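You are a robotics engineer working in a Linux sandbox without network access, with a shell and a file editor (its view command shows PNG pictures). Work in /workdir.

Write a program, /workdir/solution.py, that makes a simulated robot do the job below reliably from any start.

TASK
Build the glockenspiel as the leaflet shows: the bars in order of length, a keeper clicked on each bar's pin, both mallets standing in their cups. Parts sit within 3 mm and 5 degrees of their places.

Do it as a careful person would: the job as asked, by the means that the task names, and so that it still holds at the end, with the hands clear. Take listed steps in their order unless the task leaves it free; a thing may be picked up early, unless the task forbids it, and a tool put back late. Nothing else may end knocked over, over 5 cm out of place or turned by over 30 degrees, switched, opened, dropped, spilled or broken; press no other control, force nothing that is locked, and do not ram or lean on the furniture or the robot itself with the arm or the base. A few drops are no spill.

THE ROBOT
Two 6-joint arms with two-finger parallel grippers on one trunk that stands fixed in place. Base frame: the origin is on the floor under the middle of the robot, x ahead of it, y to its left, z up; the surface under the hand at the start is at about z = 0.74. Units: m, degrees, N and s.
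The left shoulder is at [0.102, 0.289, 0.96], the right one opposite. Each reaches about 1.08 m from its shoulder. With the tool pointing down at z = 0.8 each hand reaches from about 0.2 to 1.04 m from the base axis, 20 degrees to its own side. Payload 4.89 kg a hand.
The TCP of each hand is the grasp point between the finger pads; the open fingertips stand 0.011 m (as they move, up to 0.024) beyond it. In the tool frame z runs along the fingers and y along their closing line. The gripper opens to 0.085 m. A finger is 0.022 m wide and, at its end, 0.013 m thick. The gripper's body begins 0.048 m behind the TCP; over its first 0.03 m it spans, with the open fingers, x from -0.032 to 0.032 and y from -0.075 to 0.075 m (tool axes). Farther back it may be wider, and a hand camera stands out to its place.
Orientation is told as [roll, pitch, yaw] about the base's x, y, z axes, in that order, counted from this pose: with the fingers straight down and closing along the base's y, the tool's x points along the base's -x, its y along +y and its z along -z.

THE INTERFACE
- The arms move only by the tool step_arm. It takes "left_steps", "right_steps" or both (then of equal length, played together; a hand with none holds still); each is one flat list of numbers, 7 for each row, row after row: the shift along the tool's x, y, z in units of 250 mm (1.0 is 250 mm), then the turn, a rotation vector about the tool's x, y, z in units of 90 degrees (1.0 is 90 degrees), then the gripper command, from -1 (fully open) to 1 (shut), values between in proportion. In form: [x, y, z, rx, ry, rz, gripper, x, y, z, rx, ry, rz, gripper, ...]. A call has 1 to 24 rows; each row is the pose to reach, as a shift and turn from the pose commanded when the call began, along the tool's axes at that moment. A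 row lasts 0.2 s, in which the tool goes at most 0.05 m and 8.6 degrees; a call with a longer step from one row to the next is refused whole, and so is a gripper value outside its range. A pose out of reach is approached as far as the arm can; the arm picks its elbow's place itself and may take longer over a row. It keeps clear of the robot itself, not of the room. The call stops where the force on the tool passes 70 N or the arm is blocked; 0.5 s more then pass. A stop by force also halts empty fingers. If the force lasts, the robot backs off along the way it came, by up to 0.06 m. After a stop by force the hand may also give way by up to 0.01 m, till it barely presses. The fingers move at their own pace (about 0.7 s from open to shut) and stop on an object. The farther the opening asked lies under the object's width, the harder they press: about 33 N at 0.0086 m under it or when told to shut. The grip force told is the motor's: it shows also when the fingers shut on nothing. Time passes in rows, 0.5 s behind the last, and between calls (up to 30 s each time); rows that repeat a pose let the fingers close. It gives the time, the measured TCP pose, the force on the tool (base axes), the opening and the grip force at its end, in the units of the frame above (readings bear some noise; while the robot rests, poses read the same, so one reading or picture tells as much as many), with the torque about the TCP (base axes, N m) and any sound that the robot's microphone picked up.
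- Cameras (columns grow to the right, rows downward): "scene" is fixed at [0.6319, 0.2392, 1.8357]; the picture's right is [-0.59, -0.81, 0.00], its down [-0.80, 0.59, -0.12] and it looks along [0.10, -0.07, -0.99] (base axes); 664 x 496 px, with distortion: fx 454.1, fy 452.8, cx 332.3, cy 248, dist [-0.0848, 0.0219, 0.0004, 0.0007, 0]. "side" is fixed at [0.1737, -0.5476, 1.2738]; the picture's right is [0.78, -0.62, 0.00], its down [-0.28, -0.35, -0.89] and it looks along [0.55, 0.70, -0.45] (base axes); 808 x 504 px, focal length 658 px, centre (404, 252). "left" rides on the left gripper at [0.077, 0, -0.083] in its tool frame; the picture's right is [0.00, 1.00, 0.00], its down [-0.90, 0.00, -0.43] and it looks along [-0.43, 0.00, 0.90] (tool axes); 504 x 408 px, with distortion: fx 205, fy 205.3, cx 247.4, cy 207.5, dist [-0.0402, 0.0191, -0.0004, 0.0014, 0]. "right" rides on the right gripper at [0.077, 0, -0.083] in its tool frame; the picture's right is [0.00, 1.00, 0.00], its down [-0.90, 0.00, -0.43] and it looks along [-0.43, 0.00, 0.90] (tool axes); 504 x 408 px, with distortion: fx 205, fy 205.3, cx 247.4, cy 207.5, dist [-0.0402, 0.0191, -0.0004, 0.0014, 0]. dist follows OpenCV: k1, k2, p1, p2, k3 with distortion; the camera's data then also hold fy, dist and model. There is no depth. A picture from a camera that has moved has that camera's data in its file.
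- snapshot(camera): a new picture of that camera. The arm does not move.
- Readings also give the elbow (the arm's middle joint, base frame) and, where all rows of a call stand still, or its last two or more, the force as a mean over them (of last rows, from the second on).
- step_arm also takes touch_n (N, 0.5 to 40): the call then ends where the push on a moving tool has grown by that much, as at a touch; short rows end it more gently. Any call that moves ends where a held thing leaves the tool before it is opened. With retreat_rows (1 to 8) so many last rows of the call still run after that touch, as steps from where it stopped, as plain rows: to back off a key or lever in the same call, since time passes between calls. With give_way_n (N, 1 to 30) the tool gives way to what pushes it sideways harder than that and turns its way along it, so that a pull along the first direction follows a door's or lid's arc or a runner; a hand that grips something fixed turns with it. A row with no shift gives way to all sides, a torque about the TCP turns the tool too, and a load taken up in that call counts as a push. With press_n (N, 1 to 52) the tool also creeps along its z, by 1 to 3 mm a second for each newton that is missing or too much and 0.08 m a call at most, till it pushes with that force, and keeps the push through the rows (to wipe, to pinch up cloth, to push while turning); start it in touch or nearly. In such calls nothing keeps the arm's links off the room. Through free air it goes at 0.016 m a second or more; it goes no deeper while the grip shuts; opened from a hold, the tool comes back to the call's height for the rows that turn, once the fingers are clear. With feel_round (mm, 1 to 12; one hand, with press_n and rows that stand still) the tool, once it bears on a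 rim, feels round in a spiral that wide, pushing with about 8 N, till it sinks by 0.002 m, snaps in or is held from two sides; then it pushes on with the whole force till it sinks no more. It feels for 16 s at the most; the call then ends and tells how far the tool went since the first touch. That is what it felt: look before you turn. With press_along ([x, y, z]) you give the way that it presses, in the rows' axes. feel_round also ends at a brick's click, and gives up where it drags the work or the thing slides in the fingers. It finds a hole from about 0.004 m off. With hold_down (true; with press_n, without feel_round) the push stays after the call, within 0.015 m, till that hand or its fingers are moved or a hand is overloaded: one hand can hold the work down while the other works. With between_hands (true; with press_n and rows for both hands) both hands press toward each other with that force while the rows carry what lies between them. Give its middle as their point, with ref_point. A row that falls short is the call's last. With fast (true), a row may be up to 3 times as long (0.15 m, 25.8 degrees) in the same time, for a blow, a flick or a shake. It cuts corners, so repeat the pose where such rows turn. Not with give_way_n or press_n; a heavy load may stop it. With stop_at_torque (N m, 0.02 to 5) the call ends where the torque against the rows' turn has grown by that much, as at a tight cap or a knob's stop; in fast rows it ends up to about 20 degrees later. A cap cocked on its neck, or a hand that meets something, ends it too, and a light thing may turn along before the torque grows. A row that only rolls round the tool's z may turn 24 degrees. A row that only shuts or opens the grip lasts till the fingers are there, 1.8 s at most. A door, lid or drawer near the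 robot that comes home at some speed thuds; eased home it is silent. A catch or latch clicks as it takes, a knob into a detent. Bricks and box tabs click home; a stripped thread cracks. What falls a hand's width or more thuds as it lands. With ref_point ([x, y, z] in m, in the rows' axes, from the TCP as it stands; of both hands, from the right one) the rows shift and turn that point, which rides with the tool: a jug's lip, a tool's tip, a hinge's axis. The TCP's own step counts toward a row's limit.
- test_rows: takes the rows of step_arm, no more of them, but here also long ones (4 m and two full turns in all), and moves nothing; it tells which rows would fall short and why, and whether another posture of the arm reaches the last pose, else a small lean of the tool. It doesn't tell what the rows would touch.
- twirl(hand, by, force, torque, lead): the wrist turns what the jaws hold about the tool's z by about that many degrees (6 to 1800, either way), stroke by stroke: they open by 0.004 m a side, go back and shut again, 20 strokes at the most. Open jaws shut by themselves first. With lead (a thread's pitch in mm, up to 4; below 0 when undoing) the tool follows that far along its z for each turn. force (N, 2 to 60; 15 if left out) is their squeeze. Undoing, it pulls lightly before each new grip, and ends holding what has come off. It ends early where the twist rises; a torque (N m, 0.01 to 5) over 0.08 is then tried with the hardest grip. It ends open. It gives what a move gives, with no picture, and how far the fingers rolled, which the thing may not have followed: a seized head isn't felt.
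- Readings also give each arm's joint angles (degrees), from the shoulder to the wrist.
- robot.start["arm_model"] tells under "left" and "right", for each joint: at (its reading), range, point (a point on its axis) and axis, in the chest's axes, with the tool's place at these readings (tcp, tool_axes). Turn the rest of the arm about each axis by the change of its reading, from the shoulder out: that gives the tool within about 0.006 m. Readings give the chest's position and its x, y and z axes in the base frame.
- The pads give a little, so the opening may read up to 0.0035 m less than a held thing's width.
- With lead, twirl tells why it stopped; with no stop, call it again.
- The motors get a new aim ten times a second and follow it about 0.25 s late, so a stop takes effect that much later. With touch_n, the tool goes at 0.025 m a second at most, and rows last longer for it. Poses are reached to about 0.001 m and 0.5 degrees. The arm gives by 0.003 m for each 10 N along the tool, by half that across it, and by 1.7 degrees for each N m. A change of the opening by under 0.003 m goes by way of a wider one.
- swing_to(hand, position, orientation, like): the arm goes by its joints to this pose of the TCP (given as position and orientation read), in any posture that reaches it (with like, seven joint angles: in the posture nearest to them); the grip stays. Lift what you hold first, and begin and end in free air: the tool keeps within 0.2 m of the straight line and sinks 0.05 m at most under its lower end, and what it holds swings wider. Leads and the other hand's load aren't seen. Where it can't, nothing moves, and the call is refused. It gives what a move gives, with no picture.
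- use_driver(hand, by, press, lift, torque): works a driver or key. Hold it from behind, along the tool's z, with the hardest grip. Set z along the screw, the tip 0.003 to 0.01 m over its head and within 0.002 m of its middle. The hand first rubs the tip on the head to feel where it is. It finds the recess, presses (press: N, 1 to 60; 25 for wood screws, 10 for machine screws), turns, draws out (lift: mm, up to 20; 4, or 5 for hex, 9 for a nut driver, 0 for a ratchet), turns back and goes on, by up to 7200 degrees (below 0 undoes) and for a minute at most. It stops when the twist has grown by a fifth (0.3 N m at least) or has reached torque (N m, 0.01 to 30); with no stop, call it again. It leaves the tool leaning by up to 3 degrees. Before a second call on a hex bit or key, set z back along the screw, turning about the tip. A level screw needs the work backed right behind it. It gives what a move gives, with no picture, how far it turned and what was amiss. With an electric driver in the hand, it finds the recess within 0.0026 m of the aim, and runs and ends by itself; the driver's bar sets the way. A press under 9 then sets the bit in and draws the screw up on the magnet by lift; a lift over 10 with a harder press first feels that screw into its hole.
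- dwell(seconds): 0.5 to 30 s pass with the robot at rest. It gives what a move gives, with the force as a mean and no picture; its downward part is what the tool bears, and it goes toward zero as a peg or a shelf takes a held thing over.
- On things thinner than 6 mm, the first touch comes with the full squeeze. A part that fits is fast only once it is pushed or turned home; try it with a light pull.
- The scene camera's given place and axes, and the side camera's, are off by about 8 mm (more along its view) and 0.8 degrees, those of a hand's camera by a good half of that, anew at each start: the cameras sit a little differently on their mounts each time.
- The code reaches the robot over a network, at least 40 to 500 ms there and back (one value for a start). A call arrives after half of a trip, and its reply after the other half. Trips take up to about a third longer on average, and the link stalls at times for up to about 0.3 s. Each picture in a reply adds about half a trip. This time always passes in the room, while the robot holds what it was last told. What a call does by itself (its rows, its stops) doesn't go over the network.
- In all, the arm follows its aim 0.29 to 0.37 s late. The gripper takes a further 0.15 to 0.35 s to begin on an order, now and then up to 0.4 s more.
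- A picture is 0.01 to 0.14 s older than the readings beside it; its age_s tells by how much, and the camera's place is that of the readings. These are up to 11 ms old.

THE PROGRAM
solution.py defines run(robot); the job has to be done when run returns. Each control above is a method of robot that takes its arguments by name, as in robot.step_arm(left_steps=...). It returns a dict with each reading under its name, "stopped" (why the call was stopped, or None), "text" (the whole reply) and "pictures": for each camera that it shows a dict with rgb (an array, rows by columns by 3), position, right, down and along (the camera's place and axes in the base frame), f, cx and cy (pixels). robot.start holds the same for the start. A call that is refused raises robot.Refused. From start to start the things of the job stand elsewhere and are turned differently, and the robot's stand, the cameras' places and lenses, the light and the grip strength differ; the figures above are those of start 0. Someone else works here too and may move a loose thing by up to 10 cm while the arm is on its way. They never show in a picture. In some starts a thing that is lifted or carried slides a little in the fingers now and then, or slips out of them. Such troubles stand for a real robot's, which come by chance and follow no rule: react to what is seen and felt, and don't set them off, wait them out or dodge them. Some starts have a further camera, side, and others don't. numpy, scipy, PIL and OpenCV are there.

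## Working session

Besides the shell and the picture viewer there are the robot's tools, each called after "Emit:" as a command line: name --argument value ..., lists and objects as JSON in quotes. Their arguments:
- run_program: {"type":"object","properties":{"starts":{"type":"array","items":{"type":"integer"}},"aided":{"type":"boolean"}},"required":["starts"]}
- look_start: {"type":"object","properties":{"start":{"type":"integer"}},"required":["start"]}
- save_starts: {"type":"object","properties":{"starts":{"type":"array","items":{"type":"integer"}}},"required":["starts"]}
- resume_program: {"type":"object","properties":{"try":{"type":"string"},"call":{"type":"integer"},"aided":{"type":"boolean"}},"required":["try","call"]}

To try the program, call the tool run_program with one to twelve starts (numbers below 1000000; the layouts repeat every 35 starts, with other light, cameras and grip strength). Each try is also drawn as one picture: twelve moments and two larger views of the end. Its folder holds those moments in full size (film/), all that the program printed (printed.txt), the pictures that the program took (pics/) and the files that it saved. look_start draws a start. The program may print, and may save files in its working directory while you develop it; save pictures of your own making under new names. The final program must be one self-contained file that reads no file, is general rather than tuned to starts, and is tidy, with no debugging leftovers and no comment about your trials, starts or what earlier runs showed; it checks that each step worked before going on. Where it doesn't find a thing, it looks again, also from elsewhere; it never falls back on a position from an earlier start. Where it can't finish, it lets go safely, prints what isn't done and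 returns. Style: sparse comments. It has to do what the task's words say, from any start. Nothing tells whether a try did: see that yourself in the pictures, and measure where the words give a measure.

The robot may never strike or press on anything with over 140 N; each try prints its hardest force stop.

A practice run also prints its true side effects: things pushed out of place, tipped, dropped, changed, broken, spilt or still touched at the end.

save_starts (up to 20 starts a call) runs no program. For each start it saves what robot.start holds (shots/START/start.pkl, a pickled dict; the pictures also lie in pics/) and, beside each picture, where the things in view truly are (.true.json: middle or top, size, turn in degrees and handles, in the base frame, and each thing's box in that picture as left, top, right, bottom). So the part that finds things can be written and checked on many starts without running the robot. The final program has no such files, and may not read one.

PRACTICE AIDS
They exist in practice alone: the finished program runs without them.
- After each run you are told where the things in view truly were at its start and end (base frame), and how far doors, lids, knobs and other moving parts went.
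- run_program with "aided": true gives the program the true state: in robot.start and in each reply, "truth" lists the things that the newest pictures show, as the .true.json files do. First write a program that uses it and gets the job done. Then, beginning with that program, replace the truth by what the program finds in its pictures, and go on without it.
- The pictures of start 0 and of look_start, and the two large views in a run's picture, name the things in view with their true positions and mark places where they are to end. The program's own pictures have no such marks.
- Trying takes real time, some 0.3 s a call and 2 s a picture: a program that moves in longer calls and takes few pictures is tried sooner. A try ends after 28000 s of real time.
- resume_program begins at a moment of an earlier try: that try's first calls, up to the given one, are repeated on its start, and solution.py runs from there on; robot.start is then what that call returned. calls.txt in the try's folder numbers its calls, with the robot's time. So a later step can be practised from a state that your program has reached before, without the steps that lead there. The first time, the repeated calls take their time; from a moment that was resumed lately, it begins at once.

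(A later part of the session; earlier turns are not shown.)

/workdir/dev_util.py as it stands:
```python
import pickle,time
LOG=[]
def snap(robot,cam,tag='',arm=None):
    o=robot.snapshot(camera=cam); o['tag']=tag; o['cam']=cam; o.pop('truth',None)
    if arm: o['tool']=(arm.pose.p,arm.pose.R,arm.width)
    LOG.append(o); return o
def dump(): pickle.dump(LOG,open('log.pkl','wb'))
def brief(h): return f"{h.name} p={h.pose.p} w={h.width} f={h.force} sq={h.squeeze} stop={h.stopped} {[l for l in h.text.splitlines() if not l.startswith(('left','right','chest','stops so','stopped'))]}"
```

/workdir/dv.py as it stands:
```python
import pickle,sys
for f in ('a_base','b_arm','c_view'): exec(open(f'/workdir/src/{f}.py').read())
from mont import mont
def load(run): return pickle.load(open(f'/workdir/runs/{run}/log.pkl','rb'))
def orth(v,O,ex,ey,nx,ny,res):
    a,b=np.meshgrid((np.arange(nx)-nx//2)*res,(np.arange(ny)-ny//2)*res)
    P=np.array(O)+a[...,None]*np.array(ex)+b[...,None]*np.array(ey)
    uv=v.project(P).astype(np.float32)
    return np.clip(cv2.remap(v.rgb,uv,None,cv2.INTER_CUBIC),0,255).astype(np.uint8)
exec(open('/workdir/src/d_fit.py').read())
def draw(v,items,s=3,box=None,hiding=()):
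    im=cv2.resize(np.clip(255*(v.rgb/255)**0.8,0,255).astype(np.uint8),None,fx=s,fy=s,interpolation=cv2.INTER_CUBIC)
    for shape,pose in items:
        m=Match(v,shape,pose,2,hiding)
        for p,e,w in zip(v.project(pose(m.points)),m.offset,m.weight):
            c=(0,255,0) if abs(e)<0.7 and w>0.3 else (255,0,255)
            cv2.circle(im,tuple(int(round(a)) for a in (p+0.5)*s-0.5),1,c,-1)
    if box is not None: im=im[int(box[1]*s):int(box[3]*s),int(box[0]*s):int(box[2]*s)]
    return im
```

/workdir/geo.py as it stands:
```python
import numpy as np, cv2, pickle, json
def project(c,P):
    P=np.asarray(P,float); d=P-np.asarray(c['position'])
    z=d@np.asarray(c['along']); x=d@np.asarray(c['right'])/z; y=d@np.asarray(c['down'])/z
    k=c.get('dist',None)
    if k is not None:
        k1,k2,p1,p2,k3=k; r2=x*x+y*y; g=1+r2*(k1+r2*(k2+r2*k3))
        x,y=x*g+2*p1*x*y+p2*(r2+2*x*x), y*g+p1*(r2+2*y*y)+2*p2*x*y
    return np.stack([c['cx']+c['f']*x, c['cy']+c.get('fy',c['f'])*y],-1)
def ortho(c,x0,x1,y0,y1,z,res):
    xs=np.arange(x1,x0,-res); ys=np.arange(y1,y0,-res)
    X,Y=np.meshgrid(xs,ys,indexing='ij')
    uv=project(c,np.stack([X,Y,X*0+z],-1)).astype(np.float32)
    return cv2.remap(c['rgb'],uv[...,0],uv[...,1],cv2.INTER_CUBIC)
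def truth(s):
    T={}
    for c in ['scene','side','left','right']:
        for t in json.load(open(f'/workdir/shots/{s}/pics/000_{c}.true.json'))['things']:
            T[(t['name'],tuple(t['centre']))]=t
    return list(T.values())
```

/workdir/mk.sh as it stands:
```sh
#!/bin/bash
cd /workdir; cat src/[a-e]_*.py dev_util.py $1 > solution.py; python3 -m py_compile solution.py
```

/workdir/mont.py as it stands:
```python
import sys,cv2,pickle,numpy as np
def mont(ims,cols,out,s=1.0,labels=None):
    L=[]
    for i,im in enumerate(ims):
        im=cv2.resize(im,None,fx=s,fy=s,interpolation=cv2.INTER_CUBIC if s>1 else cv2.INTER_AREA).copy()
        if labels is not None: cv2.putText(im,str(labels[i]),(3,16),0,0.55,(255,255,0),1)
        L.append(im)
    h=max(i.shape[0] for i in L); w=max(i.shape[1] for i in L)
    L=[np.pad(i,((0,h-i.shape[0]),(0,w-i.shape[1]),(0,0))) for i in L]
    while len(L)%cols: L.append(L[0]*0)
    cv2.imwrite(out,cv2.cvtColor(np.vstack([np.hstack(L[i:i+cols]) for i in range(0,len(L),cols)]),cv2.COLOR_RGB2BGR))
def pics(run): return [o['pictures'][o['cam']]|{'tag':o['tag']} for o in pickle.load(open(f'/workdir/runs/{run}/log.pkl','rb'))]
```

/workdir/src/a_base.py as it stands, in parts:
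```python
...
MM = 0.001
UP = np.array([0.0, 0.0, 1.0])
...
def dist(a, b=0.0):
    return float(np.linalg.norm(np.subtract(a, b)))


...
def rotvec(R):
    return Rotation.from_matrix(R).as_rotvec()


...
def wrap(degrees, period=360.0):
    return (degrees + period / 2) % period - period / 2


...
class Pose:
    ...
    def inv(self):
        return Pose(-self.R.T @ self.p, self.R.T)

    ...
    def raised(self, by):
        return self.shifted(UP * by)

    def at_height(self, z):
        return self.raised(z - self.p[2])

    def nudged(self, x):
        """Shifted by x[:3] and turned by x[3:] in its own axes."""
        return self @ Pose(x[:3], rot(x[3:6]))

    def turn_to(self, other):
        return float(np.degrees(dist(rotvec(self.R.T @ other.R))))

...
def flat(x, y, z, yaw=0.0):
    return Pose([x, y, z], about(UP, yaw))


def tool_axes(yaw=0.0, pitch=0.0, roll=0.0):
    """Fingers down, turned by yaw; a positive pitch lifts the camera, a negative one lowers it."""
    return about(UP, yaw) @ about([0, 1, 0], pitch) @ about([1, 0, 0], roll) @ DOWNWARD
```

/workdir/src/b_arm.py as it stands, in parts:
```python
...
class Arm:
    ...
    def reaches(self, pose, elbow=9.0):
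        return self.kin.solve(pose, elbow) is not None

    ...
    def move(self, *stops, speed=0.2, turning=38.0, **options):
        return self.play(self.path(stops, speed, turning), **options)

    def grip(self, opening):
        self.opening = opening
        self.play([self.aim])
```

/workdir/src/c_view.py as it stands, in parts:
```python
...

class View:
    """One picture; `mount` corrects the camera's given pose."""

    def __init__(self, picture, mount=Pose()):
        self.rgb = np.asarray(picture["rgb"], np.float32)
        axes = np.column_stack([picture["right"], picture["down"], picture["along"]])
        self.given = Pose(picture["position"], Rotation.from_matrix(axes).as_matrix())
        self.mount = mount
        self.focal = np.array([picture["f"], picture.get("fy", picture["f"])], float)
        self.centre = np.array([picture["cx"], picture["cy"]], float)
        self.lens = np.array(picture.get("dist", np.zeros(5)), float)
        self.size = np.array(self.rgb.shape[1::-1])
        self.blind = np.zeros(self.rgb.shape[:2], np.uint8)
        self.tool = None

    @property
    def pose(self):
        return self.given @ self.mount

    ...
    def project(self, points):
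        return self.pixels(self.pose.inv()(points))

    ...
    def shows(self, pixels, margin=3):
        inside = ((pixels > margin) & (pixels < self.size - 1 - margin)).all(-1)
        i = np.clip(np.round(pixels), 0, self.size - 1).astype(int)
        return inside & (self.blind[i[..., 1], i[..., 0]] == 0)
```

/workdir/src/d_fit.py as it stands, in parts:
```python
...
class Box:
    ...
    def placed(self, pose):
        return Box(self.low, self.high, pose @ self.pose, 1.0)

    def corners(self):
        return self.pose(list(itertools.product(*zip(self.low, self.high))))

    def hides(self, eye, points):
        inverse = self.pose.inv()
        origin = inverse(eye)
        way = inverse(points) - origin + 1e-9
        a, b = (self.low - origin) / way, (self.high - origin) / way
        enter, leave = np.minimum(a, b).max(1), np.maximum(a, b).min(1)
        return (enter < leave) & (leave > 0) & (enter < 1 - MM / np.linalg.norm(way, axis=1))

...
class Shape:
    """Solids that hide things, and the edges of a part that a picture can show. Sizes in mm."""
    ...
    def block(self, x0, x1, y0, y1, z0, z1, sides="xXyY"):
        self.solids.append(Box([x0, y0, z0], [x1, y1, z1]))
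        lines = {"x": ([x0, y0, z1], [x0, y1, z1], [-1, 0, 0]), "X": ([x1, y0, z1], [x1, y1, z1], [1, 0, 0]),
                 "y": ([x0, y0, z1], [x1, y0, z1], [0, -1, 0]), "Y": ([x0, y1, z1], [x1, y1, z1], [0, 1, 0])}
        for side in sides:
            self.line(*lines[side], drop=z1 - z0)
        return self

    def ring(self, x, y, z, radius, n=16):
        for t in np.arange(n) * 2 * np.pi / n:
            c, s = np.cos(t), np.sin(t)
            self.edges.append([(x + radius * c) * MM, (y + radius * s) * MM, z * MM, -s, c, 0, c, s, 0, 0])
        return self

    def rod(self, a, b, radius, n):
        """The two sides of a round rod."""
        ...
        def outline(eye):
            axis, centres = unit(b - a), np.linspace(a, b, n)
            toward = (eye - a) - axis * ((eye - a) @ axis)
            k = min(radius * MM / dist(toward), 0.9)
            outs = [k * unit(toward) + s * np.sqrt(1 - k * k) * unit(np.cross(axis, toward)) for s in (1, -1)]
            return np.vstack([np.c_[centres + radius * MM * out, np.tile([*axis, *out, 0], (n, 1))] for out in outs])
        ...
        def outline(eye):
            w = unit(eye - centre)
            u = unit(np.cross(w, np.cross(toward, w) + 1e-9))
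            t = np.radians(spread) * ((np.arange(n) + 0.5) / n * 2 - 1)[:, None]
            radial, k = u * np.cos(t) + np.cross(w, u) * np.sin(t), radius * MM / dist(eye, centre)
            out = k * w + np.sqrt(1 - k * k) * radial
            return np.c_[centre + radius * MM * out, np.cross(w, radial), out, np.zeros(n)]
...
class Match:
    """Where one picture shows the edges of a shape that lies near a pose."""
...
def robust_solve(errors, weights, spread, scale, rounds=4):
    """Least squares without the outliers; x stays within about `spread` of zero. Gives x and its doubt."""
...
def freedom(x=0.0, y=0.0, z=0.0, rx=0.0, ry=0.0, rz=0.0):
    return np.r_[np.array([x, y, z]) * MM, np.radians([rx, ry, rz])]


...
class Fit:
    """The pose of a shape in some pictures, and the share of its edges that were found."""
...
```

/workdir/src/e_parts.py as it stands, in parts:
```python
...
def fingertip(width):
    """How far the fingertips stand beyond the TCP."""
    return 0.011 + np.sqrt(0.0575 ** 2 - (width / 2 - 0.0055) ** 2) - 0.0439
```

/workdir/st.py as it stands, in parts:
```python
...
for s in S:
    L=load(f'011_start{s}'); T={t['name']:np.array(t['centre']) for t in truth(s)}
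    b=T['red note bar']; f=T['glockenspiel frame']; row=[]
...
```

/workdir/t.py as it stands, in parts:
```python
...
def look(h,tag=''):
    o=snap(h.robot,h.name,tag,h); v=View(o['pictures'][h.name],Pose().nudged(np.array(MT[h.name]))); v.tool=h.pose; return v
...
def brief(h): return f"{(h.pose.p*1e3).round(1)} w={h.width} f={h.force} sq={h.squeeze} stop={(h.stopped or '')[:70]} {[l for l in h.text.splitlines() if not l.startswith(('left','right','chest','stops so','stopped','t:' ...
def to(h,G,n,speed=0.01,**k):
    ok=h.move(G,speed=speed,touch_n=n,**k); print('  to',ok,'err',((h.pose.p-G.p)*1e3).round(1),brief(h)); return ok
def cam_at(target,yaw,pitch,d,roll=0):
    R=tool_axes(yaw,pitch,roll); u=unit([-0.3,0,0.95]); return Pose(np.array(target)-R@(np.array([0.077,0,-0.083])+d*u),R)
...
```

```bash
cd /workdir; cat > e8.py <<'E'
def run(robot):
    L=Arm(robot,'left'); R=Arm(robot,'right')
    R.move(Pose([0.5,-0.45,1.0],tool_axes()))
    # keeper close-ups
    K=np.array([0.743,0.058,0.758])
    L.opening=0.03; L.move(L.aim.at_height(0.95),cam_at(K,0,0,0.13)); look(L,'k')
    G=Pose([0.7437,0.0579,0.752+0.007+fingertip(0.013)],tool_axes(0)); L.opening=0.022; L.move(G.raised(0.05),G.raised(0.02)); to(L,G,6,0.02); L.grip(0); print(brief(L))
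    C=np.array([0.62,0.0,0.93])
    L.move(L.aim.at_height(0.93),Pose(C,tool_axes(90,0)))
    def see(target,yaw,pitch,d,tag):
        G=cam_at(target,yaw,pitch,d); print(tag,G.p,R.reaches(G))
        if R.reaches(G): R.move(G); look(R,tag); LOG[-1]['other']=(L.pose.p,L.pose.R,L.width)
    see(C+UP*0.04,90,-55,0.24,'side')
    L.move(Pose(C,tool_axes(0,0))); look(R,'side'); LOG[-1]['other']=(L.pose.p,L.pose.R,L.width)
    L.move(Pose(C,tool_axes(-90,0))); look(R,'side'); LOG[-1]['other']=(L.pose.p,L.pose.R,L.width)
    L.move(Pose(C,tool_axes(-90,-60))); tip=L.pose([0,0,0.03]); see(tip,90,-35,0.135,'under')
    see(C+UP*0.04,90,-55,0.24,'far')
    L.move(Pose(C,tool_axes(-90,0))); see(C-UP*0.03,90,-60,0.15,'keeper side')
    see(C+UP*0.04,90,-55,0.24,'far')
    R.move(Pose([0.5,-0.45,1.0],tool_axes()))
    L.move(G.at_height(0.9),G.raised(0.02)); to(L,G,4,0.02); L.grip(0.04); L.move(G.at_height(0.93),Pose(C,tool_axes(-90,0)))
    see(C+UP*0.04,90,-55,0.24,'w40')
    L.grip(0.085); look(R,'w85'); LOG[-1]['other']=(L.pose.p,L.pose.R,L.width)
    for w in (0.085,0.06,0.04,0.026,0.013): L.grip(w); look(L,'own')
    dump()
E
cat e5h.py e8.py > t.py; ./mk.sh t.py
```

```text
(no output)
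```

Emit:
run_program --starts '[17]' --aided true

```text
start 17: the program ran to its end; ended at 71 s after 42 calls; force stops 0; side effects: none; picture: runs/012_start17/film.png
truly, at the start (base frame, m): glockenspiel frame middle [0.655, 0.171, 0.772], turned -90.0 degrees; red felt rail middle [0.78, 0.175, 0.767], turned -90.0 degrees; green felt rail middle [0.829, 0.195, 0.762], turned -96.0 degrees; red note bar middle [0.66, -0.179, 0.764], turned -90.0 degrees; orange note bar middle [0.66, -0.065, 0.764], turned -90.0 degrees; yellow note bar middle [0.66, -0.236, 0.764], turned -90.0 degrees; green note bar middle [0.66, -0.122, 0.764], turned -90.0 degrees; teal note bar middle [0.838, -0.122, 0.764], turned -90.0 degrees; blue note bar middle [0.838, -0.236, 0.764], turned -90.0 degrees; purple note bar middle [0.838, -0.065, 0.764], turned -90.0 degrees; white note bar middle [0.838, -0.179, 0.764], turned -90.0 degrees; mallet middle [0.741, -0.297, 0.767], turned -90.0 degrees; mallet middle [0.741, -0.347, 0.767], turned -90.0 degrees; bar keeper middle [0.938, 0.376, 0.746], turned 36.0 degrees; bar keeper middle [0.922, 0.231, 0.746], turned -158.0 degrees; bar keeper middle [0.743, 0.058, 0.758], turned -29.0 degrees
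truly, at the end (base frame, m): glockenspiel frame middle [0.655, 0.171, 0.772], turned -90.0 degrees; red felt rail middle [0.78, 0.175, 0.767], turned -90.0 degrees; green felt rail middle [0.829, 0.195, 0.762], turned -96.0 degrees; red note bar middle [0.66, -0.179, 0.764], turned -90.0 degrees; orange note bar middle [0.66, -0.065, 0.764], turned -90.0 degrees; yellow note bar middle [0.66, -0.236, 0.764], turned -90.0 degrees; green note bar middle [0.66, -0.122, 0.764], turned -90.0 degrees; teal note bar middle [0.838, -0.122, 0.764], turned -90.0 degrees; blue note bar middle [0.838, -0.236, 0.764], turned -90.0 degrees; purple note bar middle [0.838, -0.065, 0.764], turned -90.0 degrees; white note bar middle [0.838, -0.179, 0.764], turned -90.0 degrees; mallet middle [0.741, -0.297, 0.767], turned -90.0 degrees; mallet middle [0.741, -0.347, 0.767], turned -90.0 degrees; bar keeper middle [0.938, 0.376, 0.746], turned 36.0 degrees; bar keeper middle [0.922, 0.231, 0.746], turned -158.0 degrees; bar keeper middle [0.745, 0.057, 0.758], turned -31.0 degrees
  to True err [-0.8  0.3 -0.2] [742.9  58.2 783.4] w=0.0217 f=[ 0.6 -0.3  0.1] sq=0.2 stop= []
[742.9  58.3 783.4] w=0.013 f=[ 0.4 -0.3 -0.5] sq=26.7 stop= []
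side [ 0.62   -0.1168  1.0575] True
under [ 0.6192 -0.0222  0.9739] True
far [ 0.62   -0.1168  1.0575] True
keeper side [ 0.62   -0.0361  0.9576] True
far [ 0.62   -0.1168  1.0575] True
  to True err [ 0.9 -1.6  0.8] [744.6  56.3 784.4] w=0.013 f=[ 0.6 -0.9  0.6] sq=27.4 stop= []
w40 [ 0.62   -0.1168  1.0575] True
```

```bash
cd /workdir; python3 - <<'E'
from dv import *
L=load('012_start17')
mont([o['pictures'][o['cam']]['rgb'] for o in L[:12]],4,'my/a.png',0.95,[f"{i} {o['tag']}" for i,o in enumerate(L)])
E
```

```text
(no output)
```

View /workdir/my/a.png

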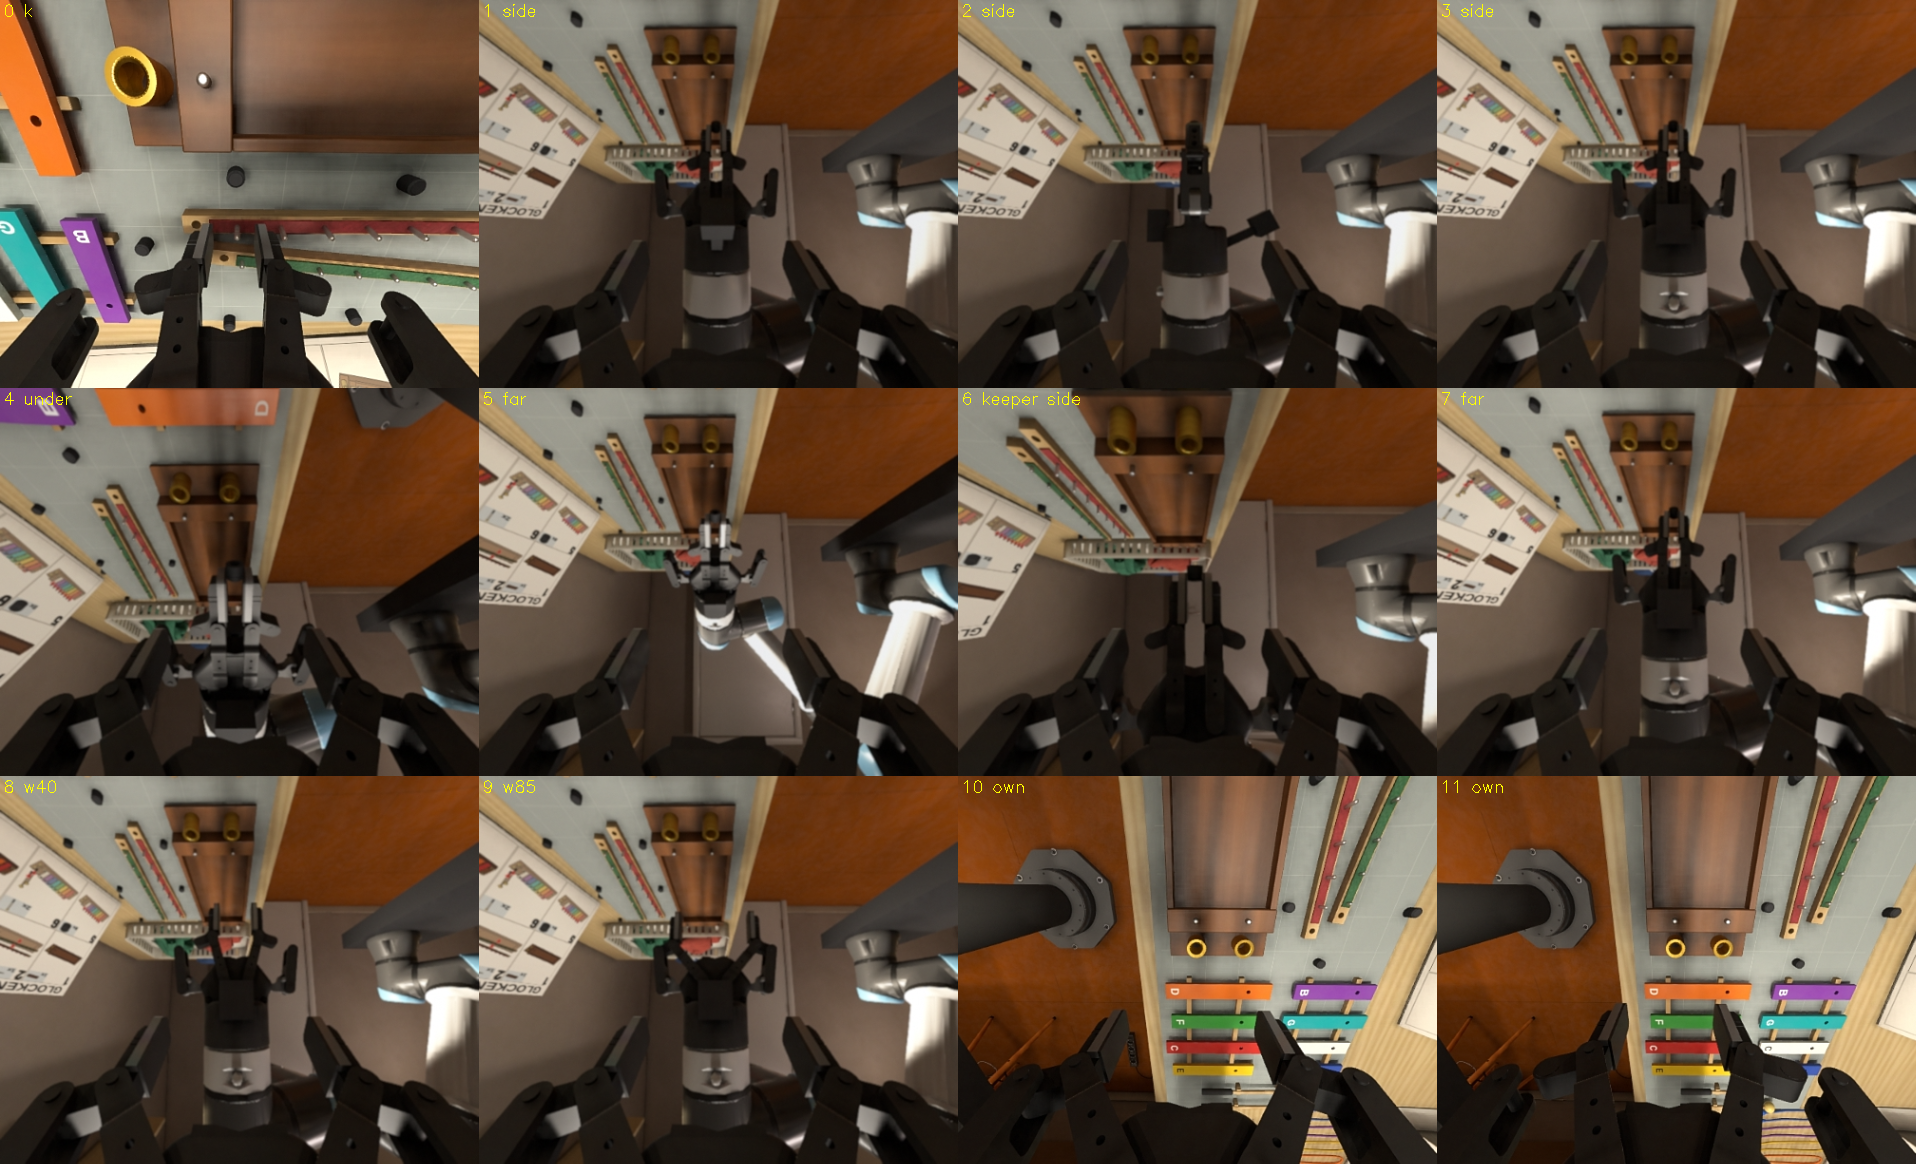

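```bash
cd /workdir; python3 - <<'E'
from dv import *
MT={'left':[1.53e-3,-0.5e-3,-14.61e-3,*np.radians([0.82,-0.19,-0.39])],'right':[-1.06e-3,-4.38e-3,-3.56e-3,*np.radians([0.32,0.11,0.16])]}
L=load('012_start17'); ims=[]
for i,ax in ((2,0),(1,1),(8,1),(9,1)):
    o=L[i]; v=View(o['pictures']['right'],Pose().nudged(np.array(MT['right']))); T=Pose(*o.get('other',L[9]['other'])[:2])
    im=orth(v,T([0,0,-0.07]),T.R[:,ax],T.R[:,2],460,500,0.0005); im=(255*(im/255)**0.5).astype(np.uint8)
    for k in range(-5,6): im[:,230+40*k:231+40*k][::4]=(0,255,255) if k else (255,0,0)
    for k in range(-9,3): im[250+140+40*k][::4]=(0,255,255) if k else (255,0,0)
    ims.append(im)
mont(ims,4,'my/a.png',1)
ims=[]
for i,c in ((0,(248,186)),(0,(430,194)),(0,(152,258)),(4,(247,195)),(6,(249,195))):
    o=L[i]; im=o['pictures'][o['cam']]['rgb'][c[1]-22:c[1]+22,c[0]-22:c[0]+22]; ims.append((255*(im/255)**0.5).astype(np.uint8))
mont(ims,5,'my/b.png',7)
E
```

```text
(no output)
```

View /workdir/my/a.png

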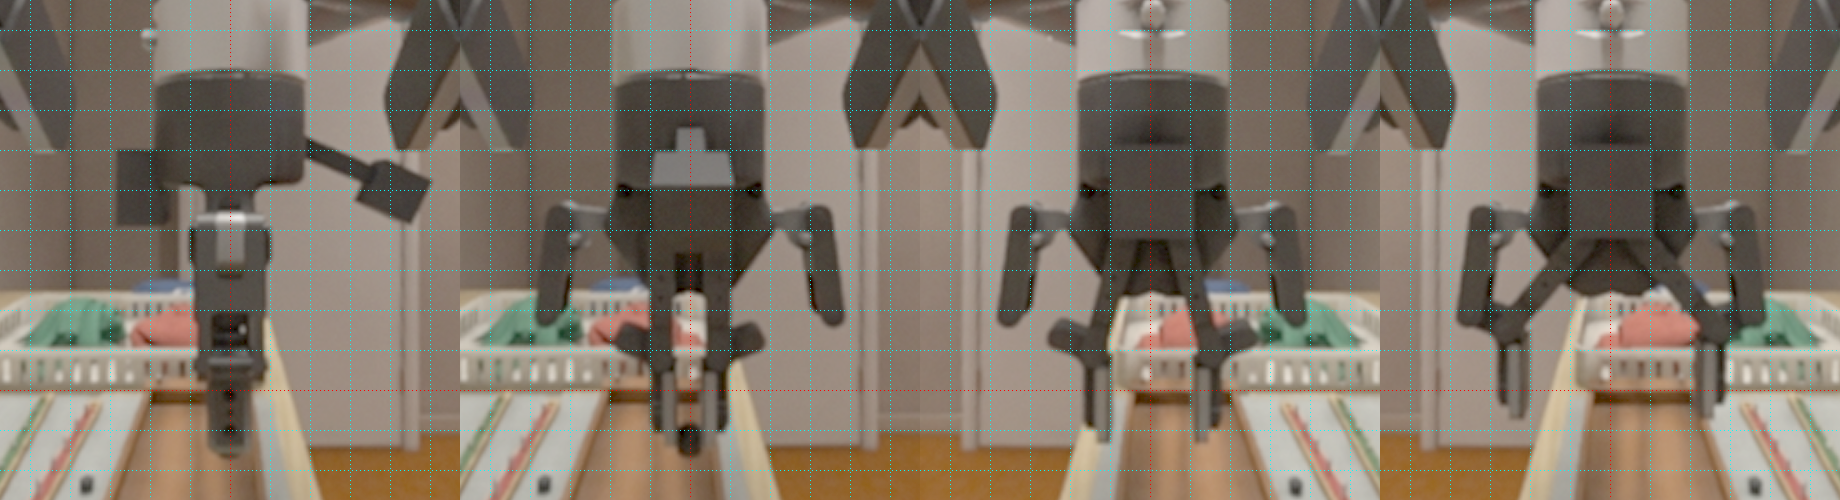

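View /workdir/my/b.png

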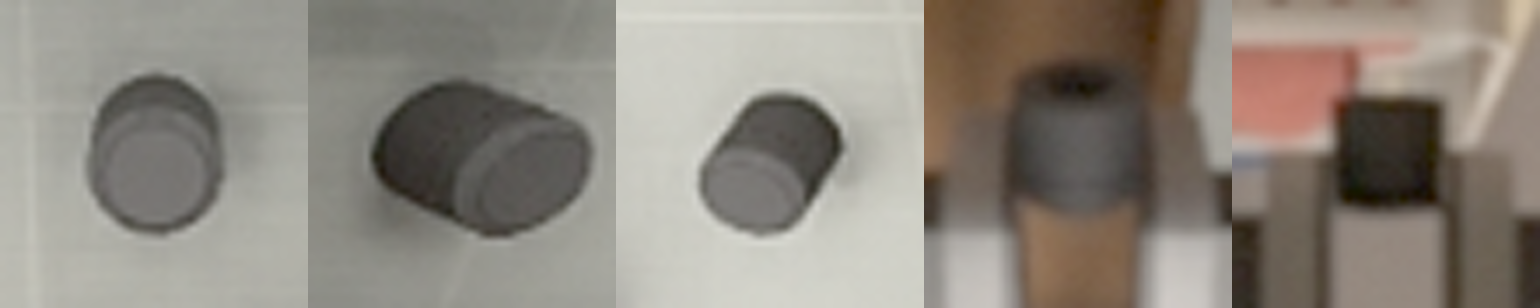

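```bash
cd /workdir; python3 - <<'E'
import re
s=open('src/c_view.py').read()
s=s.replace('''class View:
    """One picture; `mount` corrects the camera's given pose."""

    def __init__(self, picture, mount=Pose()):''','''# Hue, its tolerance, range of saturation, range of brightness; all relative to the grey mat.
COLOURS = {
    "red": (0, 6, 0.28, 2, 0.5, 9), "orange": (22, 7, 0.3, 2, 1.15, 9), "yellow": (48, 6, 0.4, 2, 0.7, 9),
    "green": (122, 16, 0.16, 2, 0.35, 9), "teal": (182, 12, 0.25, 2, 0.5, 9), "blue": (228, 12, 0.25, 2, 0.45, 9),
    "purple": (280, 14, 0.2, 2, 0.45, 9), "white": (0, 180, -1, 0.13, 1.35, 9), "grey": (0, 180, -1, 0.07, 0.55, 9),
    "pale": (0, 180, -1, 0.17, 0.5, 9), "black": (0, 180, -1, 0.2, 0.01, 0.48), "brown": (18, 6, 0.2, 0.56, 0.3, 1.05),
    "wood": (33, 6, 0.22, 0.52, 0.5, 9), "straw": (45, 5, 0.33, 0.6, 0.7, 9),
}


def within(x, low, high, soft):
    return np.exp(-(np.maximum(np.maximum(low - x, x - high), 0) / soft) ** 2)


class View:
    """One picture; `mount` corrects the camera's given pose."""

    def __init__(self, picture, mount=Pose(), grey=(150, 150, 150)):''')
s=s.replace('''        self.tool = None
''','''        self.grey, self.maps = np.array(grey, np.float32), {}
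''')
s+='''    def hide(self, boxes):
        for box in boxes:
            hull = cv2.convexHull(np.round(self.project(box.corners())).astype(np.int32))
            cv2.fillConvexPoly(self.blind, hull, 1)
        self.blind = cv2.dilate(self.blind, np.ones((5, 5), np.uint8))

    def likeness(self, colour):
        """Per pixel: how well it has that colour, and whether it shows the room at all."""
        if colour not in self.maps:
            r, g, b = cv2.split(cv2.GaussianBlur(self.rgb, (0, 0), 0.7) / self.grey)
            u, v, bright = r - (g + b) / 2, 0.866 * (g - b), np.maximum(np.maximum(r, g), b) + 0.01
            hue, off, dull, vivid, dark, light = COLOURS[colour]
            like = within(wrap(np.degrees(np.arctan2(v, u)) - hue), -off, off, 5)
            like *= within(np.hypot(u, v) / bright, dull, vivid, 0.07)
            like *= within(np.log(bright), np.log(dark), np.log(light), 0.2)
            seen = np.pad(self.blind[1:-1, 1:-1] == 0, 1)
            self.maps[colour] = np.dstack([like * seen, seen]).astype(np.float32)
        return self.maps[colour]


def mat_grey(views):
    """The commonest dull colour on the table."""
    floor = np.mgrid[0.55:0.95:0.005, -0.35:0.45:0.005, MAT_Z:MAT_Z + 0.001].reshape(3, -1).T
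    colours = np.vstack([v.colours(px[v.shows(px)]) for v in views for px in [v.project(floor)]]) + 1
    tint = np.log(colours[:, [0, 2]] / colours[:, [1]])
    dull = (np.abs(tint[:, 0] - tint[:, 1]) < 0.33) & (np.abs(tint).max(1) < 0.22) & (colours[:, 1] > 60)
    tint, colours = tint[dull], colours[dull]
    trials = tint[::len(tint) // 200 + 1]
    near = np.linalg.norm(trials[:, None] - tint, axis=2) < 0.025
    return np.median(colours[near[near.sum(1).argmax()]], axis=0)


'''
s=s.replace("\n\n\n    def hide","\n\n    def hide")
open('src/c_view.py','w').write(s)
E
tail -45 src/c_view.py | head -12
cat > src/d_search.py <<'E'
# ---------------------------------------------------------------- searching pictures by colour

def grid(xs, ys, z):
    return np.array([[x, y, z] for x in xs for y in ys], float)


def border(x0, x1, y0, y1, z, nx, ny):
    """Points along the four sides of a rectangle."""
    xs, ys = np.linspace(x0, x1, nx + 2)[1:-1], np.linspace(y0, y1, ny + 2)[1:-1]
    return np.vstack([grid(xs, [y0, y1], z), grid([x0, x1], ys, z)])


class Pattern:
    """Groups of colour, weight and points (mm) at which a thing has, or must not have, that colour."""

    def __init__(self, *groups):
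        self.groups = [(colour, weight, np.array(points, float) * MM) for colour, weight, points in groups]
        self.random = np.random.default_rng(0)

    def scores(self, p, R, views):
        total = 0.0
        for colour, weight, points in self.groups:
            world = p[:, None] + points @ R.transpose(0, 2, 1)
            found, seen = np.moveaxis(sum(v.colours(v.project(world), v.likeness(colour)) for v in views), -1, 0)
            total = total + weight * ((found + 0.015) / (seen + 0.05)).mean(1)
        return total

    def score(self, pose, views):
        return float(self.scores(pose.p[None], pose.R[None], views)[0])

    def climb(self, poses, views, spread, rounds=14, tries=12):
        """Improves each pose by random steps; gives (score, pose), the best first."""
        p, R = np.array([pose.p for pose in poses]), np.array([pose.R for pose in poses])
        rows = np.arange(len(p))
        for size in np.geomspace(1.0, 0.1, rounds):
            x = self.random.normal(size=(len(p), tries, 6)) * spread * size
            x[:, 0] = 0
            moved = p[:, None] + x[..., :3] @ R.transpose(0, 2, 1)
            turned = R[:, None] @ Rotation.from_rotvec(x[..., 3:].reshape(-1, 3)).as_matrix().reshape(-1, tries, 3, 3)
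            scores = self.scores(moved.reshape(-1, 3), turned.reshape(-1, 3, 3), views).reshape(-1, tries)
            best = scores.argmax(1)
            p, R, top = moved[rows, best], turned[rows, best], scores[rows, best]
        return [(top[i], Pose(p[i], R[i])) for i in np.argsort(-top)]

    def search(self, views, heights, spread, middle=(0.8, 0.08), span=(0.33, 0.65), lying=np.eye(3), count=4):
        """The best few distinct poses whose first colour lies within `span` of `middle`."""
        colour, _, points = self.groups[0]
        spots = np.c_[middle[:2] + self.random.uniform(-1, 1, (40000, 2)) * span, self.random.uniform(*heights, 40000)]
        found, seen = sum(v.colours(v.project(spots + UP * (points @ lying.T)[:, 2].mean()), v.likeness(colour))
                          for v in views).T
        chance = (found / (seen + 0.05)).astype(float) ** 2 + 1e-9
        spots = self.random.choice(spots, 2500, p=chance / chance.sum())
        R = Rotation.from_rotvec(np.outer(self.random.uniform(-np.pi, np.pi, len(spots)), UP)).as_matrix() @ lying
        p = spots - np.einsum("nij,nj->ni", R, self.random.choice(points, len(spots))) * [1, 1, 0]
        best = np.argsort(-self.scores(p, R, views))[:40]
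        result = []
        for score, pose in self.climb([Pose(p[i], R[i]) for i in best], views, spread):
            if all(dist(pose.p, other.p) > 0.015 or pose.turn_to(other) > 12 for _, other in result):
                result.append((score, pose))
        return result[:count]


E
cat > src/e_parts.py <<'E'
# ---------------------------------------------------------------- the hand and the kit (sizes in mm)

def fingertip(width):
    """How far the fingertips stand beyond the TCP."""
    return 0.011 + np.sqrt(0.0575 ** 2 - (width / 2 - 0.0055) ** 2) - 0.0439


def finger_boxes(width):
    h, t = width / 2 / MM, fingertip(width) / MM
    boxes = [Box([-18, -42, -103], [18, 42, -48])]
    for s in (1, -1):
        boxes += [Box([-11, s * h, t - 38], [11, s * (h + 13), t]), Box([-14, s * h, t - 58], [14, s * (h + 31), t - 38]),
                  Box([-18, s * min(h, 20), -70], [18, s * (h + 14), t - 42]), Box([-16, s * 58, -92], [16, s * 77, -32])]
    return boxes


def hand_boxes(width):
    return finger_boxes(width) + [Box([-38, -38, -200], [38, 38, -100]), Box([-57, -18, -120], [-37, 18, -80]),
                                  Box([58, -18, -118], [102, 18, -68]), Box([-55, -55, -300], [55, 55, -200])]


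TABLE_Z, MAT_Z = 0.740, 0.752
NOTES = ["red", "orange", "yellow", "green", "teal", "blue", "purple", "white"]
BAR_LENGTH = 170 * 2 ** (-np.array([0, 2, 4, 5, 7, 9, 11, 12]) / 24)
BAR_HOLE = np.linspace(46.9, 33.2, 8)
PIN_Y = (3.5 - np.arange(8)) * 33.06
PIN_TOP, FELT_TOP, DECK = 29.0, 13.5, 30.0
RAIL_SEAT = {"red": flat(40.05 * MM, 0, DECK * MM, -3.41), "green": flat(-40.05 * MM, 0, DECK * MM, 3.41)}
CUPS = np.array([[30, -181, 36], [-30, -181, 36]]) * MM


class Part:
    """A thing's outline, its colours, and where it was last seen."""

    def __init__(self, name, shape, pattern, height, turns=(0, 180)):
        self.name, self.shape, self.pattern, self.height, self.turns = name, shape, pattern, height, turns
        self.pose = None

    def boxes(self):
        return self.shape.boxes(self.pose) if self.pose else []


def make_frame():
    shape = Shape().block(-66, 66, -200, -162, 0, 8, "xXy")
    for s in (1, -1):
        shape.block(-65.9, 65.9, *sorted([s * 134.4, s * 161.8]), 0, 29.7)
        shape.block(*sorted([s * 58.2, s * 65.9]), -134, 134, 0, 26.4, "xX")
        shape.ring(s * 30, -181, 36, 12, 20).ring(s * 30, -181, 36, 8)
        shape.solids.append(Box([s * 30 - 9, -190, 0], [s * 30 + 9, -172, 35.5]))
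    inside = np.vstack([grid([-60, 60], np.linspace(-150, 154, 8), 26), grid([-25, 25], [-150, 154], 30),
                        grid([-58, 0, 58], [-192], 8)])
    outside = np.vstack([grid([-76, 76], np.linspace(-180, 150, 8), 12), grid([-40, 0, 40], [-210, 174], 12)])
    return Part("frame", shape, Pattern(("brown", 1, inside), ("brown", -1, outside)), MAT_Z)


def make_rail(colour):
    shape = Shape().block(-7.9, 7.9, -157.9, 157.9, 0, 11.7).block(-5.8, 5.8, -137.3, 137.3, 13, 13.01)
    shape.ring(0, 147.3, 11.7, 3.6).ring(0, -147.3, 11.7, 3.6)
    for y in PIN_Y if colour == "red" else (np.arange(9) - 4) * 33.06:
        shape.rod([0, y, 15], [0, y, 25 if colour == "red" else 17.5], 2, 5 if colour == "red" else 2)
    along = np.linspace(-132, 132, 12)
    pattern = Pattern((colour, 1, grid([-2.5, 2.5], along, 13)), (colour, -0.7, grid([-11, 11], along[::2], 13)),
                      (colour, -0.3, grid([0], [-150, -142, 142, 150], 13)))
    return Part(colour + " rail", shape, pattern, MAT_Z, (0,))


def make_bar(i):
    """The origin is in the middle of the upper face, the hole toward +x."""
    half = BAR_LENGTH[i] / 2
    shape = Shape().block(0.15 - half, half - 0.15, -12.95, 12.95, -6, 0).ring(BAR_HOLE[i], 0, 0, 2.85)
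    pattern = Pattern((NOTES[i], 1, grid(np.linspace(5 - half, half - 5, 7), [-9, 9], 0)),
                      (NOTES[i], -1, border(-half - 6, half + 6, -18, 18, 0, 5, 2)))
    return Part(NOTES[i] + " bar", shape, pattern, MAT_Z + 15 * MM)


E
cat > dv.py <<'E'
import pickle,sys,glob,time
for f in sorted(glob.glob('/workdir/src/[a-h]_*.py')): exec(compile(open(f).read(),f,'exec'))
from mont import mont
np.set_printoptions(suppress=True,precision=4,linewidth=170)
def load(run): return pickle.load(open(f'/workdir/runs/{run}/log.pkl','rb'))
def ps(P): return f"{(P.p*1e3).round(1)} yaw {P.yaw:.2f} tilt {P.tilt:.1f}"
def views(L,cam,mount=Pose(),grey=None):
    V=[]
    for o in L:
        if o['cam']!=cam: continue
        v=View(o['pictures'][cam],mount); v.tag=o['tag']; v.tool=Pose(*o['tool'][:2]); v.hide([b.placed(v.tool) for b in finger_boxes(o['tool'][2])]); V.append(v)
    g=mat_grey(V[:4]) if grey is None else grey
    for v in V: v.grey=np.float32(g)
    return V
def orth(v,O,ex,ey,nx,ny,res):
    a,b=np.meshgrid((np.arange(nx)-nx//2)*res,(np.arange(ny)-ny//2)*res)
    P=np.array(O)+a[...,None]*np.array(ex)+b[...,None]*np.array(ey)
    uv=v.project(P).astype(np.float32)
    return np.clip(cv2.remap(v.rgb,uv,None,cv2.INTER_CUBIC),0,255).astype(np.uint8)
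def draw(v,items,s=3,box=None,hiding=(),gamma=0.8):
    im=cv2.resize(np.clip(255*(v.rgb/255)**gamma,0,255).astype(np.uint8),None,fx=s,fy=s,interpolation=cv2.INTER_CUBIC)
    for shape,pose in items:
        m=Match(v,shape,pose,2,hiding)
        for p,e,w in zip(v.project(pose(m.points)),m.offset,m.weight):
            c=(0,255,0) if abs(e)<0.7 and w>0.3 else (255,0,255)
            cv2.circle(im,tuple(int(round(a)) for a in (p+0.5)*s-0.5),1,c,-1)
    if box is not None: im=im[max(0,int(box[1]*s)):int(box[3]*s),max(0,int(box[0]*s)):int(box[2]*s)]
    return im
S12=[0,1,3,8,10,16,18,27,28,32,33,34]
E
cat > t1.py <<'E'
from dv import *
from geo import truth
for s in S12:
    L=load(f'011_start{s}'); T={t['name'].replace(' note','').replace(' felt','').replace('glockenspiel ',''):np.array(t['centre']) for t in truth(s)}
    for cam in ('right','left'):
        t0=time.time(); V=views(L,cam)[:4]; out=[]
        for part in [make_frame(),make_rail('red'),make_rail('green')]+[make_bar(i) for i in range(8)]:
            r=part.pattern.search(V,(part.height,part.height),freedom(10,10,0,0,0,6))
            out.append(f"{part.name[:3]} {r[0][0]:.2f}/{dist(r[0][1].p[:2],T[part.name][:2]+[0,0.019*(part.name=='frame')])*1e3:.0f}")
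        print(s,cam[0],V[0].grey.round(),' '.join(out),'%.1fs'%(time.time()-t0))
E
python3 t1.py
```

```text
    def colours(self, pixels, image=None):
        image = self.rgb if image is None else image
        xy = np.asarray(pixels, np.float32).reshape(-1, 2)
        padded = np.resize(xy, (len(xy) // 512 + 1, 512, 2))
        out = cv2.remap(image, padded, None, cv2.INTER_LINEAR, borderMode=cv2.BORDER_REPLICATE)
        return out.reshape(-1, *image.shape[2:])[:len(xy)].reshape(np.shape(pixels)[:-1] + image.shape[2:])

    def shows(self, pixels, margin=3):
        inside = ((pixels > margin) & (pixels < self.size - 1 - margin)).all(-1)
        i = np.clip(np.round(pixels), 0, self.size - 1).astype(int)
        return inside & (self.blind[i[..., 1], i[..., 0]] == 0)
0 r [150. 147. 135.] fra 0.57/182 red 0.52/56 gre 0.40/333 red 0.91/3 ora 0.96/4 yel 0.94/2 gre 0.82/4 tea 0.89/5 blu 0.89/3 pur 0.87/5 whi 0.73/2 6.3s
0 l [153. 143. 129.] fra 0.92/1 red 0.63/54 gre 0.58/7 red 0.93/5 ora 0.96/6 yel 0.84/6 gre 0.95/6 tea 0.96/5 blu 0.82/6 pur 0.95/5 whi 0.89/7 3.3s
1 r [148. 139. 122.] fra 0.75/88 red 0.69/10 gre 0.54/12 red 0.85/1 ora 0.70/4 yel 0.77/3 gre 0.76/1 tea 0.83/1 blu 0.80/1 pur 0.77/2 whi 0.65/429 4.0s
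1 l [165. 163. 146.] fra 0.96/2 red 0.94/2 gre 0.80/3 red 0.49/767 ora 0.95/2 yel 0.23/229 gre 0.95/1 tea 0.92/3 blu 0.62/995 pur 0.93/3 whi 0.77/5 2.5s
3 r [181. 169. 148.] fra 0.49/230 red 0.49/7 gre 0.40/359 red 0.78/8 ora 0.96/6 yel 0.78/7 gre 0.87/10 tea 0.93/6 blu 0.97/5 pur 0.84/8 whi 0.91/5 3.1s
3 l [165. 152. 132.] fra 0.94/6 red 0.60/10 gre 0.53/12 red 0.95/12 ora 0.88/7 yel 0.95/12 gre 0.96/9 tea 0.95/10 blu 0.95/13 pur 0.84/10 whi 0.84/8 2.8s
8 r [145. 154. 150.] fra 0.62/176 red 0.71/3 gre 0.60/12 red 0.93/2 ora 0.96/2 yel 0.96/1 gre 0.87/3 tea 0.97/2 blu 0.86/2 pur 0.94/3 whi 0.89/2 3.3s
8 l [125. 132. 128.] fra 0.93/2 red 0.76/16 gre 0.82/6 red 0.95/4 ora 0.96/7 yel 0.95/6 gre 0.94/5 tea 0.95/4 blu 0.64/6 pur 0.95/6 whi 0.89/4 2.8s
10 r [142. 137. 123.] fra 0.75/84 red 0.91/8 gre 0.69/4 red 0.98/2 ora 0.89/3 yel 0.80/2 gre 0.97/3 tea 0.98/3 blu 0.97/4 pur 0.98/3 whi 0.77/407 3.4s
10 l [215. 205. 182.] fra 0.96/3 red 0.80/6 gre 0.65/5 red 0.48/329 ora 0.58/2 yel 0.25/230 gre 0.94/4 tea 0.86/3 blu 0.61/991 pur 0.92/2 whi 0.70/4 2.0s
16 r [162. 155. 138.] fra 0.70/10 red 0.75/9 gre 0.53/3 red 0.84/2 ora 0.65/25 yel 0.76/1 gre 0.84/4 tea 0.91/3 blu 0.95/2 pur 0.84/3 whi 0.77/6 4.5s
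16 l [138. 142. 130.] fra 0.87/9 red 0.60/30 gre 0.76/8 red 0.45/329 ora 0.95/6 yel 0.27/339 gre 0.94/4 tea 0.93/3 blu 0.27/151 pur 0.94/4 whi 0.79/2 2.4s
18 r [143. 145. 141.] fra 0.61/163 red 0.74/22 gre 0.68/19 red 0.97/3 ora 0.93/4 yel 0.98/3 gre 0.93/3 tea 0.98/4 blu 0.98/3 pur 0.92/4 whi 0.72/2 4.5s
18 l [163. 156. 145.] fra 0.81/9 red 0.56/7 gre 0.47/6 red 0.73/14 ora 0.95/12 yel 0.30/262 gre 0.89/13 tea 0.89/10 blu 0.51/10 pur 0.91/11 whi 0.72/14 3.2s
27 r [147. 161. 168.] fra 0.59/184 red 0.70/6 gre 0.62/5 red 0.97/6 ora 0.97/4 yel 0.98/6 gre 0.92/6 tea 0.98/6 blu 0.98/6 pur 0.96/5 whi 0.72/6 4.1s
27 l [157. 157. 155.] fra 0.81/8 red 0.40/405 gre 0.38/6 red 0.95/16 ora 0.88/9 yel 0.95/19 gre 0.94/13 tea 0.89/17 blu 0.91/22 pur 0.89/11 whi 0.83/18 1.8s
28 r [131. 139. 132.] fra 0.59/154 red 0.77/5 gre 0.68/17 red 0.96/6 ora 0.90/5 yel 0.97/8 gre 0.90/6 tea 0.95/5 blu 0.95/7 pur 0.88/5 whi 0.80/8 3.3s
28 l [134. 151. 146.] fra 0.86/9 red 0.94/5 gre 0.81/2 red 0.92/3 ora 0.95/3 yel 0.27/264 gre 0.91/3 tea 0.94/4 blu 0.64/1 pur 0.95/2 whi 0.78/6 2.0s
32 r [153. 140. 123.] fra 0.75/83 red 0.96/7 gre 0.51/41 red 0.97/5 ora 0.88/4 yel 0.72/5 gre 0.98/5 tea 0.97/5 blu 0.97/5 pur 0.98/4 whi 0.76/400 3.5s
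32 l [176. 171. 154.] fra 0.94/3 red 0.63/5 gre 0.53/11 red 0.47/17 ora 0.95/8 yel 0.25/441 gre 0.95/12 tea 0.90/11 blu 0.61/987 pur 0.90/10 whi 0.70/25 3.3s
33 r [143. 150. 140.] fra 0.50/214 red 0.42/375 gre 0.44/19 red 0.89/7 ora 0.96/6 yel 0.94/7 gre 0.85/7 tea 0.84/9 blu 0.97/6 pur 0.93/8 whi 0.90/8 4.1s
33 l [147. 153. 144.] fra 0.90/4 red 0.76/24 gre 0.83/3 red 0.96/1 ora 0.96/0 yel 0.95/2 gre 0.96/5 tea 0.95/4 blu 0.94/2 pur 0.94/1 whi 0.93/5 2.5s
34 r [180. 178. 172.] fra 0.43/259 red 0.43/10 gre 0.40/353 red 0.83/12 ora 0.96/5 yel 0.74/9 gre 0.89/10 tea 0.92/11 blu 0.98/10 pur 0.93/9 whi 0.93/8 3.4s
34 l [176. 174. 167.] fra 0.97/6 red 0.78/3 gre 0.63/4 red 0.96/3 ora 0.84/6 yel 0.96/3 gre 0.96/4 tea 0.96/4 blu 0.94/4 pur 0.94/4 whi 0.85/5 3.3s
```

```bash
cd /workdir; cat > src/f_find.py <<'E'
# ---------------------------------------------------------------- finding things

SLIDE = freedom(x=10, y=10, rz=6)


def turned(pose, degrees):
    return pose @ flat(0, 0, 0, degrees)


def shown(part, pose, view):
    return view.shows(view.project(pose(part.shape.outline(pose.inv()(view.pose.p))[:, :3]))).mean()


def calibrate(views, parts):
    """How the camera really sits on its mount, from parts lying on the mat; None if too few show."""
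    seen, pairs = [], []
    for part in parts:
        score, rough = part.pattern.search(views, (part.height, part.height), SLIDE)[0]
        if score < 0.65:
            continue
        starts = [(v, part.pattern.climb([rough] * 4, [v], SLIDE, 8)[0][1]) for v in views if shown(part, rough, v) > 0.7]
        options = [[(v, Fit(part.shape, turned(pose, turn), [v], freedom(8, 8, 12, rz=4))) for v, pose in starts]
                   for turn in part.turns]
        fits = [(v, f) for v, f in max(options, key=lambda o: sum(f.share for _, f in o)) if f.share > 0.55]
        if len(fits) > 1:
            pairs += [(len(seen), Match(v, part.shape, f.pose, 1.5)) for v, f in fits]
            seen.append([part.shape, fits[0][1].pose.at_height(part.height)])
    if len({id(m.view) for _, m in pairs}) < 3:
        return None
    mount = Pose()
    for scale in (8, 2, 0.6, 0.4, 0.3):
        if scale < 0.5:
            pairs = [(k, Match(m.view, *seen[k], 2)) for k, m in pairs]

        def errors(x):
            poses = [pose.nudged(step) for (_, pose), step in zip(seen, x[6:].reshape(-1, 6))]
            return np.concatenate([m.errors(poses[k], mount.nudged(x)) for k, m in pairs])
        spread = np.r_[freedom(10, 10, 10, 1, 1, 1), np.tile(SLIDE, len(seen))]
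        x, doubt = robust_solve(errors, np.concatenate([m.weight for _, m in pairs]), spread, scale)
        misfit = np.median(np.abs(errors(x)))
        mount = mount.nudged(x)
        for entry, step in zip(seen, x[6:].reshape(-1, 6)):
            entry[1] = entry[1].nudged(step)
        for view in views:
            view.mount = mount
    calibrate.info = (len(pairs), misfit, doubt[:6], seen)
    return mount if misfit < 0.5 and doubt[:3].max() < 0.8 * MM else None


E
cat > t2.py <<'E'
from dv import *
from geo import truth
M={}
for s in S12:
    L=load(f'011_start{s}'); row={}
    for cam in ('right','left'):
        t0=time.time(); V=views(L,cam); parts=[make_frame()]+[make_bar(i) for i in range(7)]
        m=calibrate(V,parts); n,mis,d,seen=calibrate.info; M[s,cam]=(V[0].mount.p,V[0].mount.R,V[0].grey)
        print(s,cam[0],m is not None,n,'%.2f'%mis,(V[0].mount.p*1e3).round(1),np.degrees(rotvec(V[0].mount.R)).round(2),(d[:3]*1e3).round(2),'%.1fs'%(time.time()-t0))
        row[cam]={p.name:P for p in parts for sh,P in seen if sh is p.shape}
    print('    L-R',np.round([(row['left'][k].p-row['right'][k].p)[:2]*1e3 for k in row['left'] if k in row['right']],1).tolist(), ps(row['left']['frame']))
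pickle.dump(M,open('my/M12.pkl','wb'))
E
python3 t2.py
```

```text
0 r True 33 0.16 [ 0.2  1.9 -4.8] [-0.16  0.11 -0.42] [0.17 0.25 0.15] 14.1s
0 l False 33 0.16 [0. 0. 0.] [0. 0. 0.] [0.17 0.25 0.15] 3.4sTraceback (most recent call last):
  File "/workdir/t2.py", line 11, in <module>
    print('    L-R',np.round([(row['left'][k].p-row['right'][k].p)[:2]*1e3 for k in row['left'] if k in row['right']],1).tolist(), ps(row['left']['frame']))
                                                                                                                                      ~~~~~~~~~~~^^^^^^^^^
KeyError: 'frame'
```

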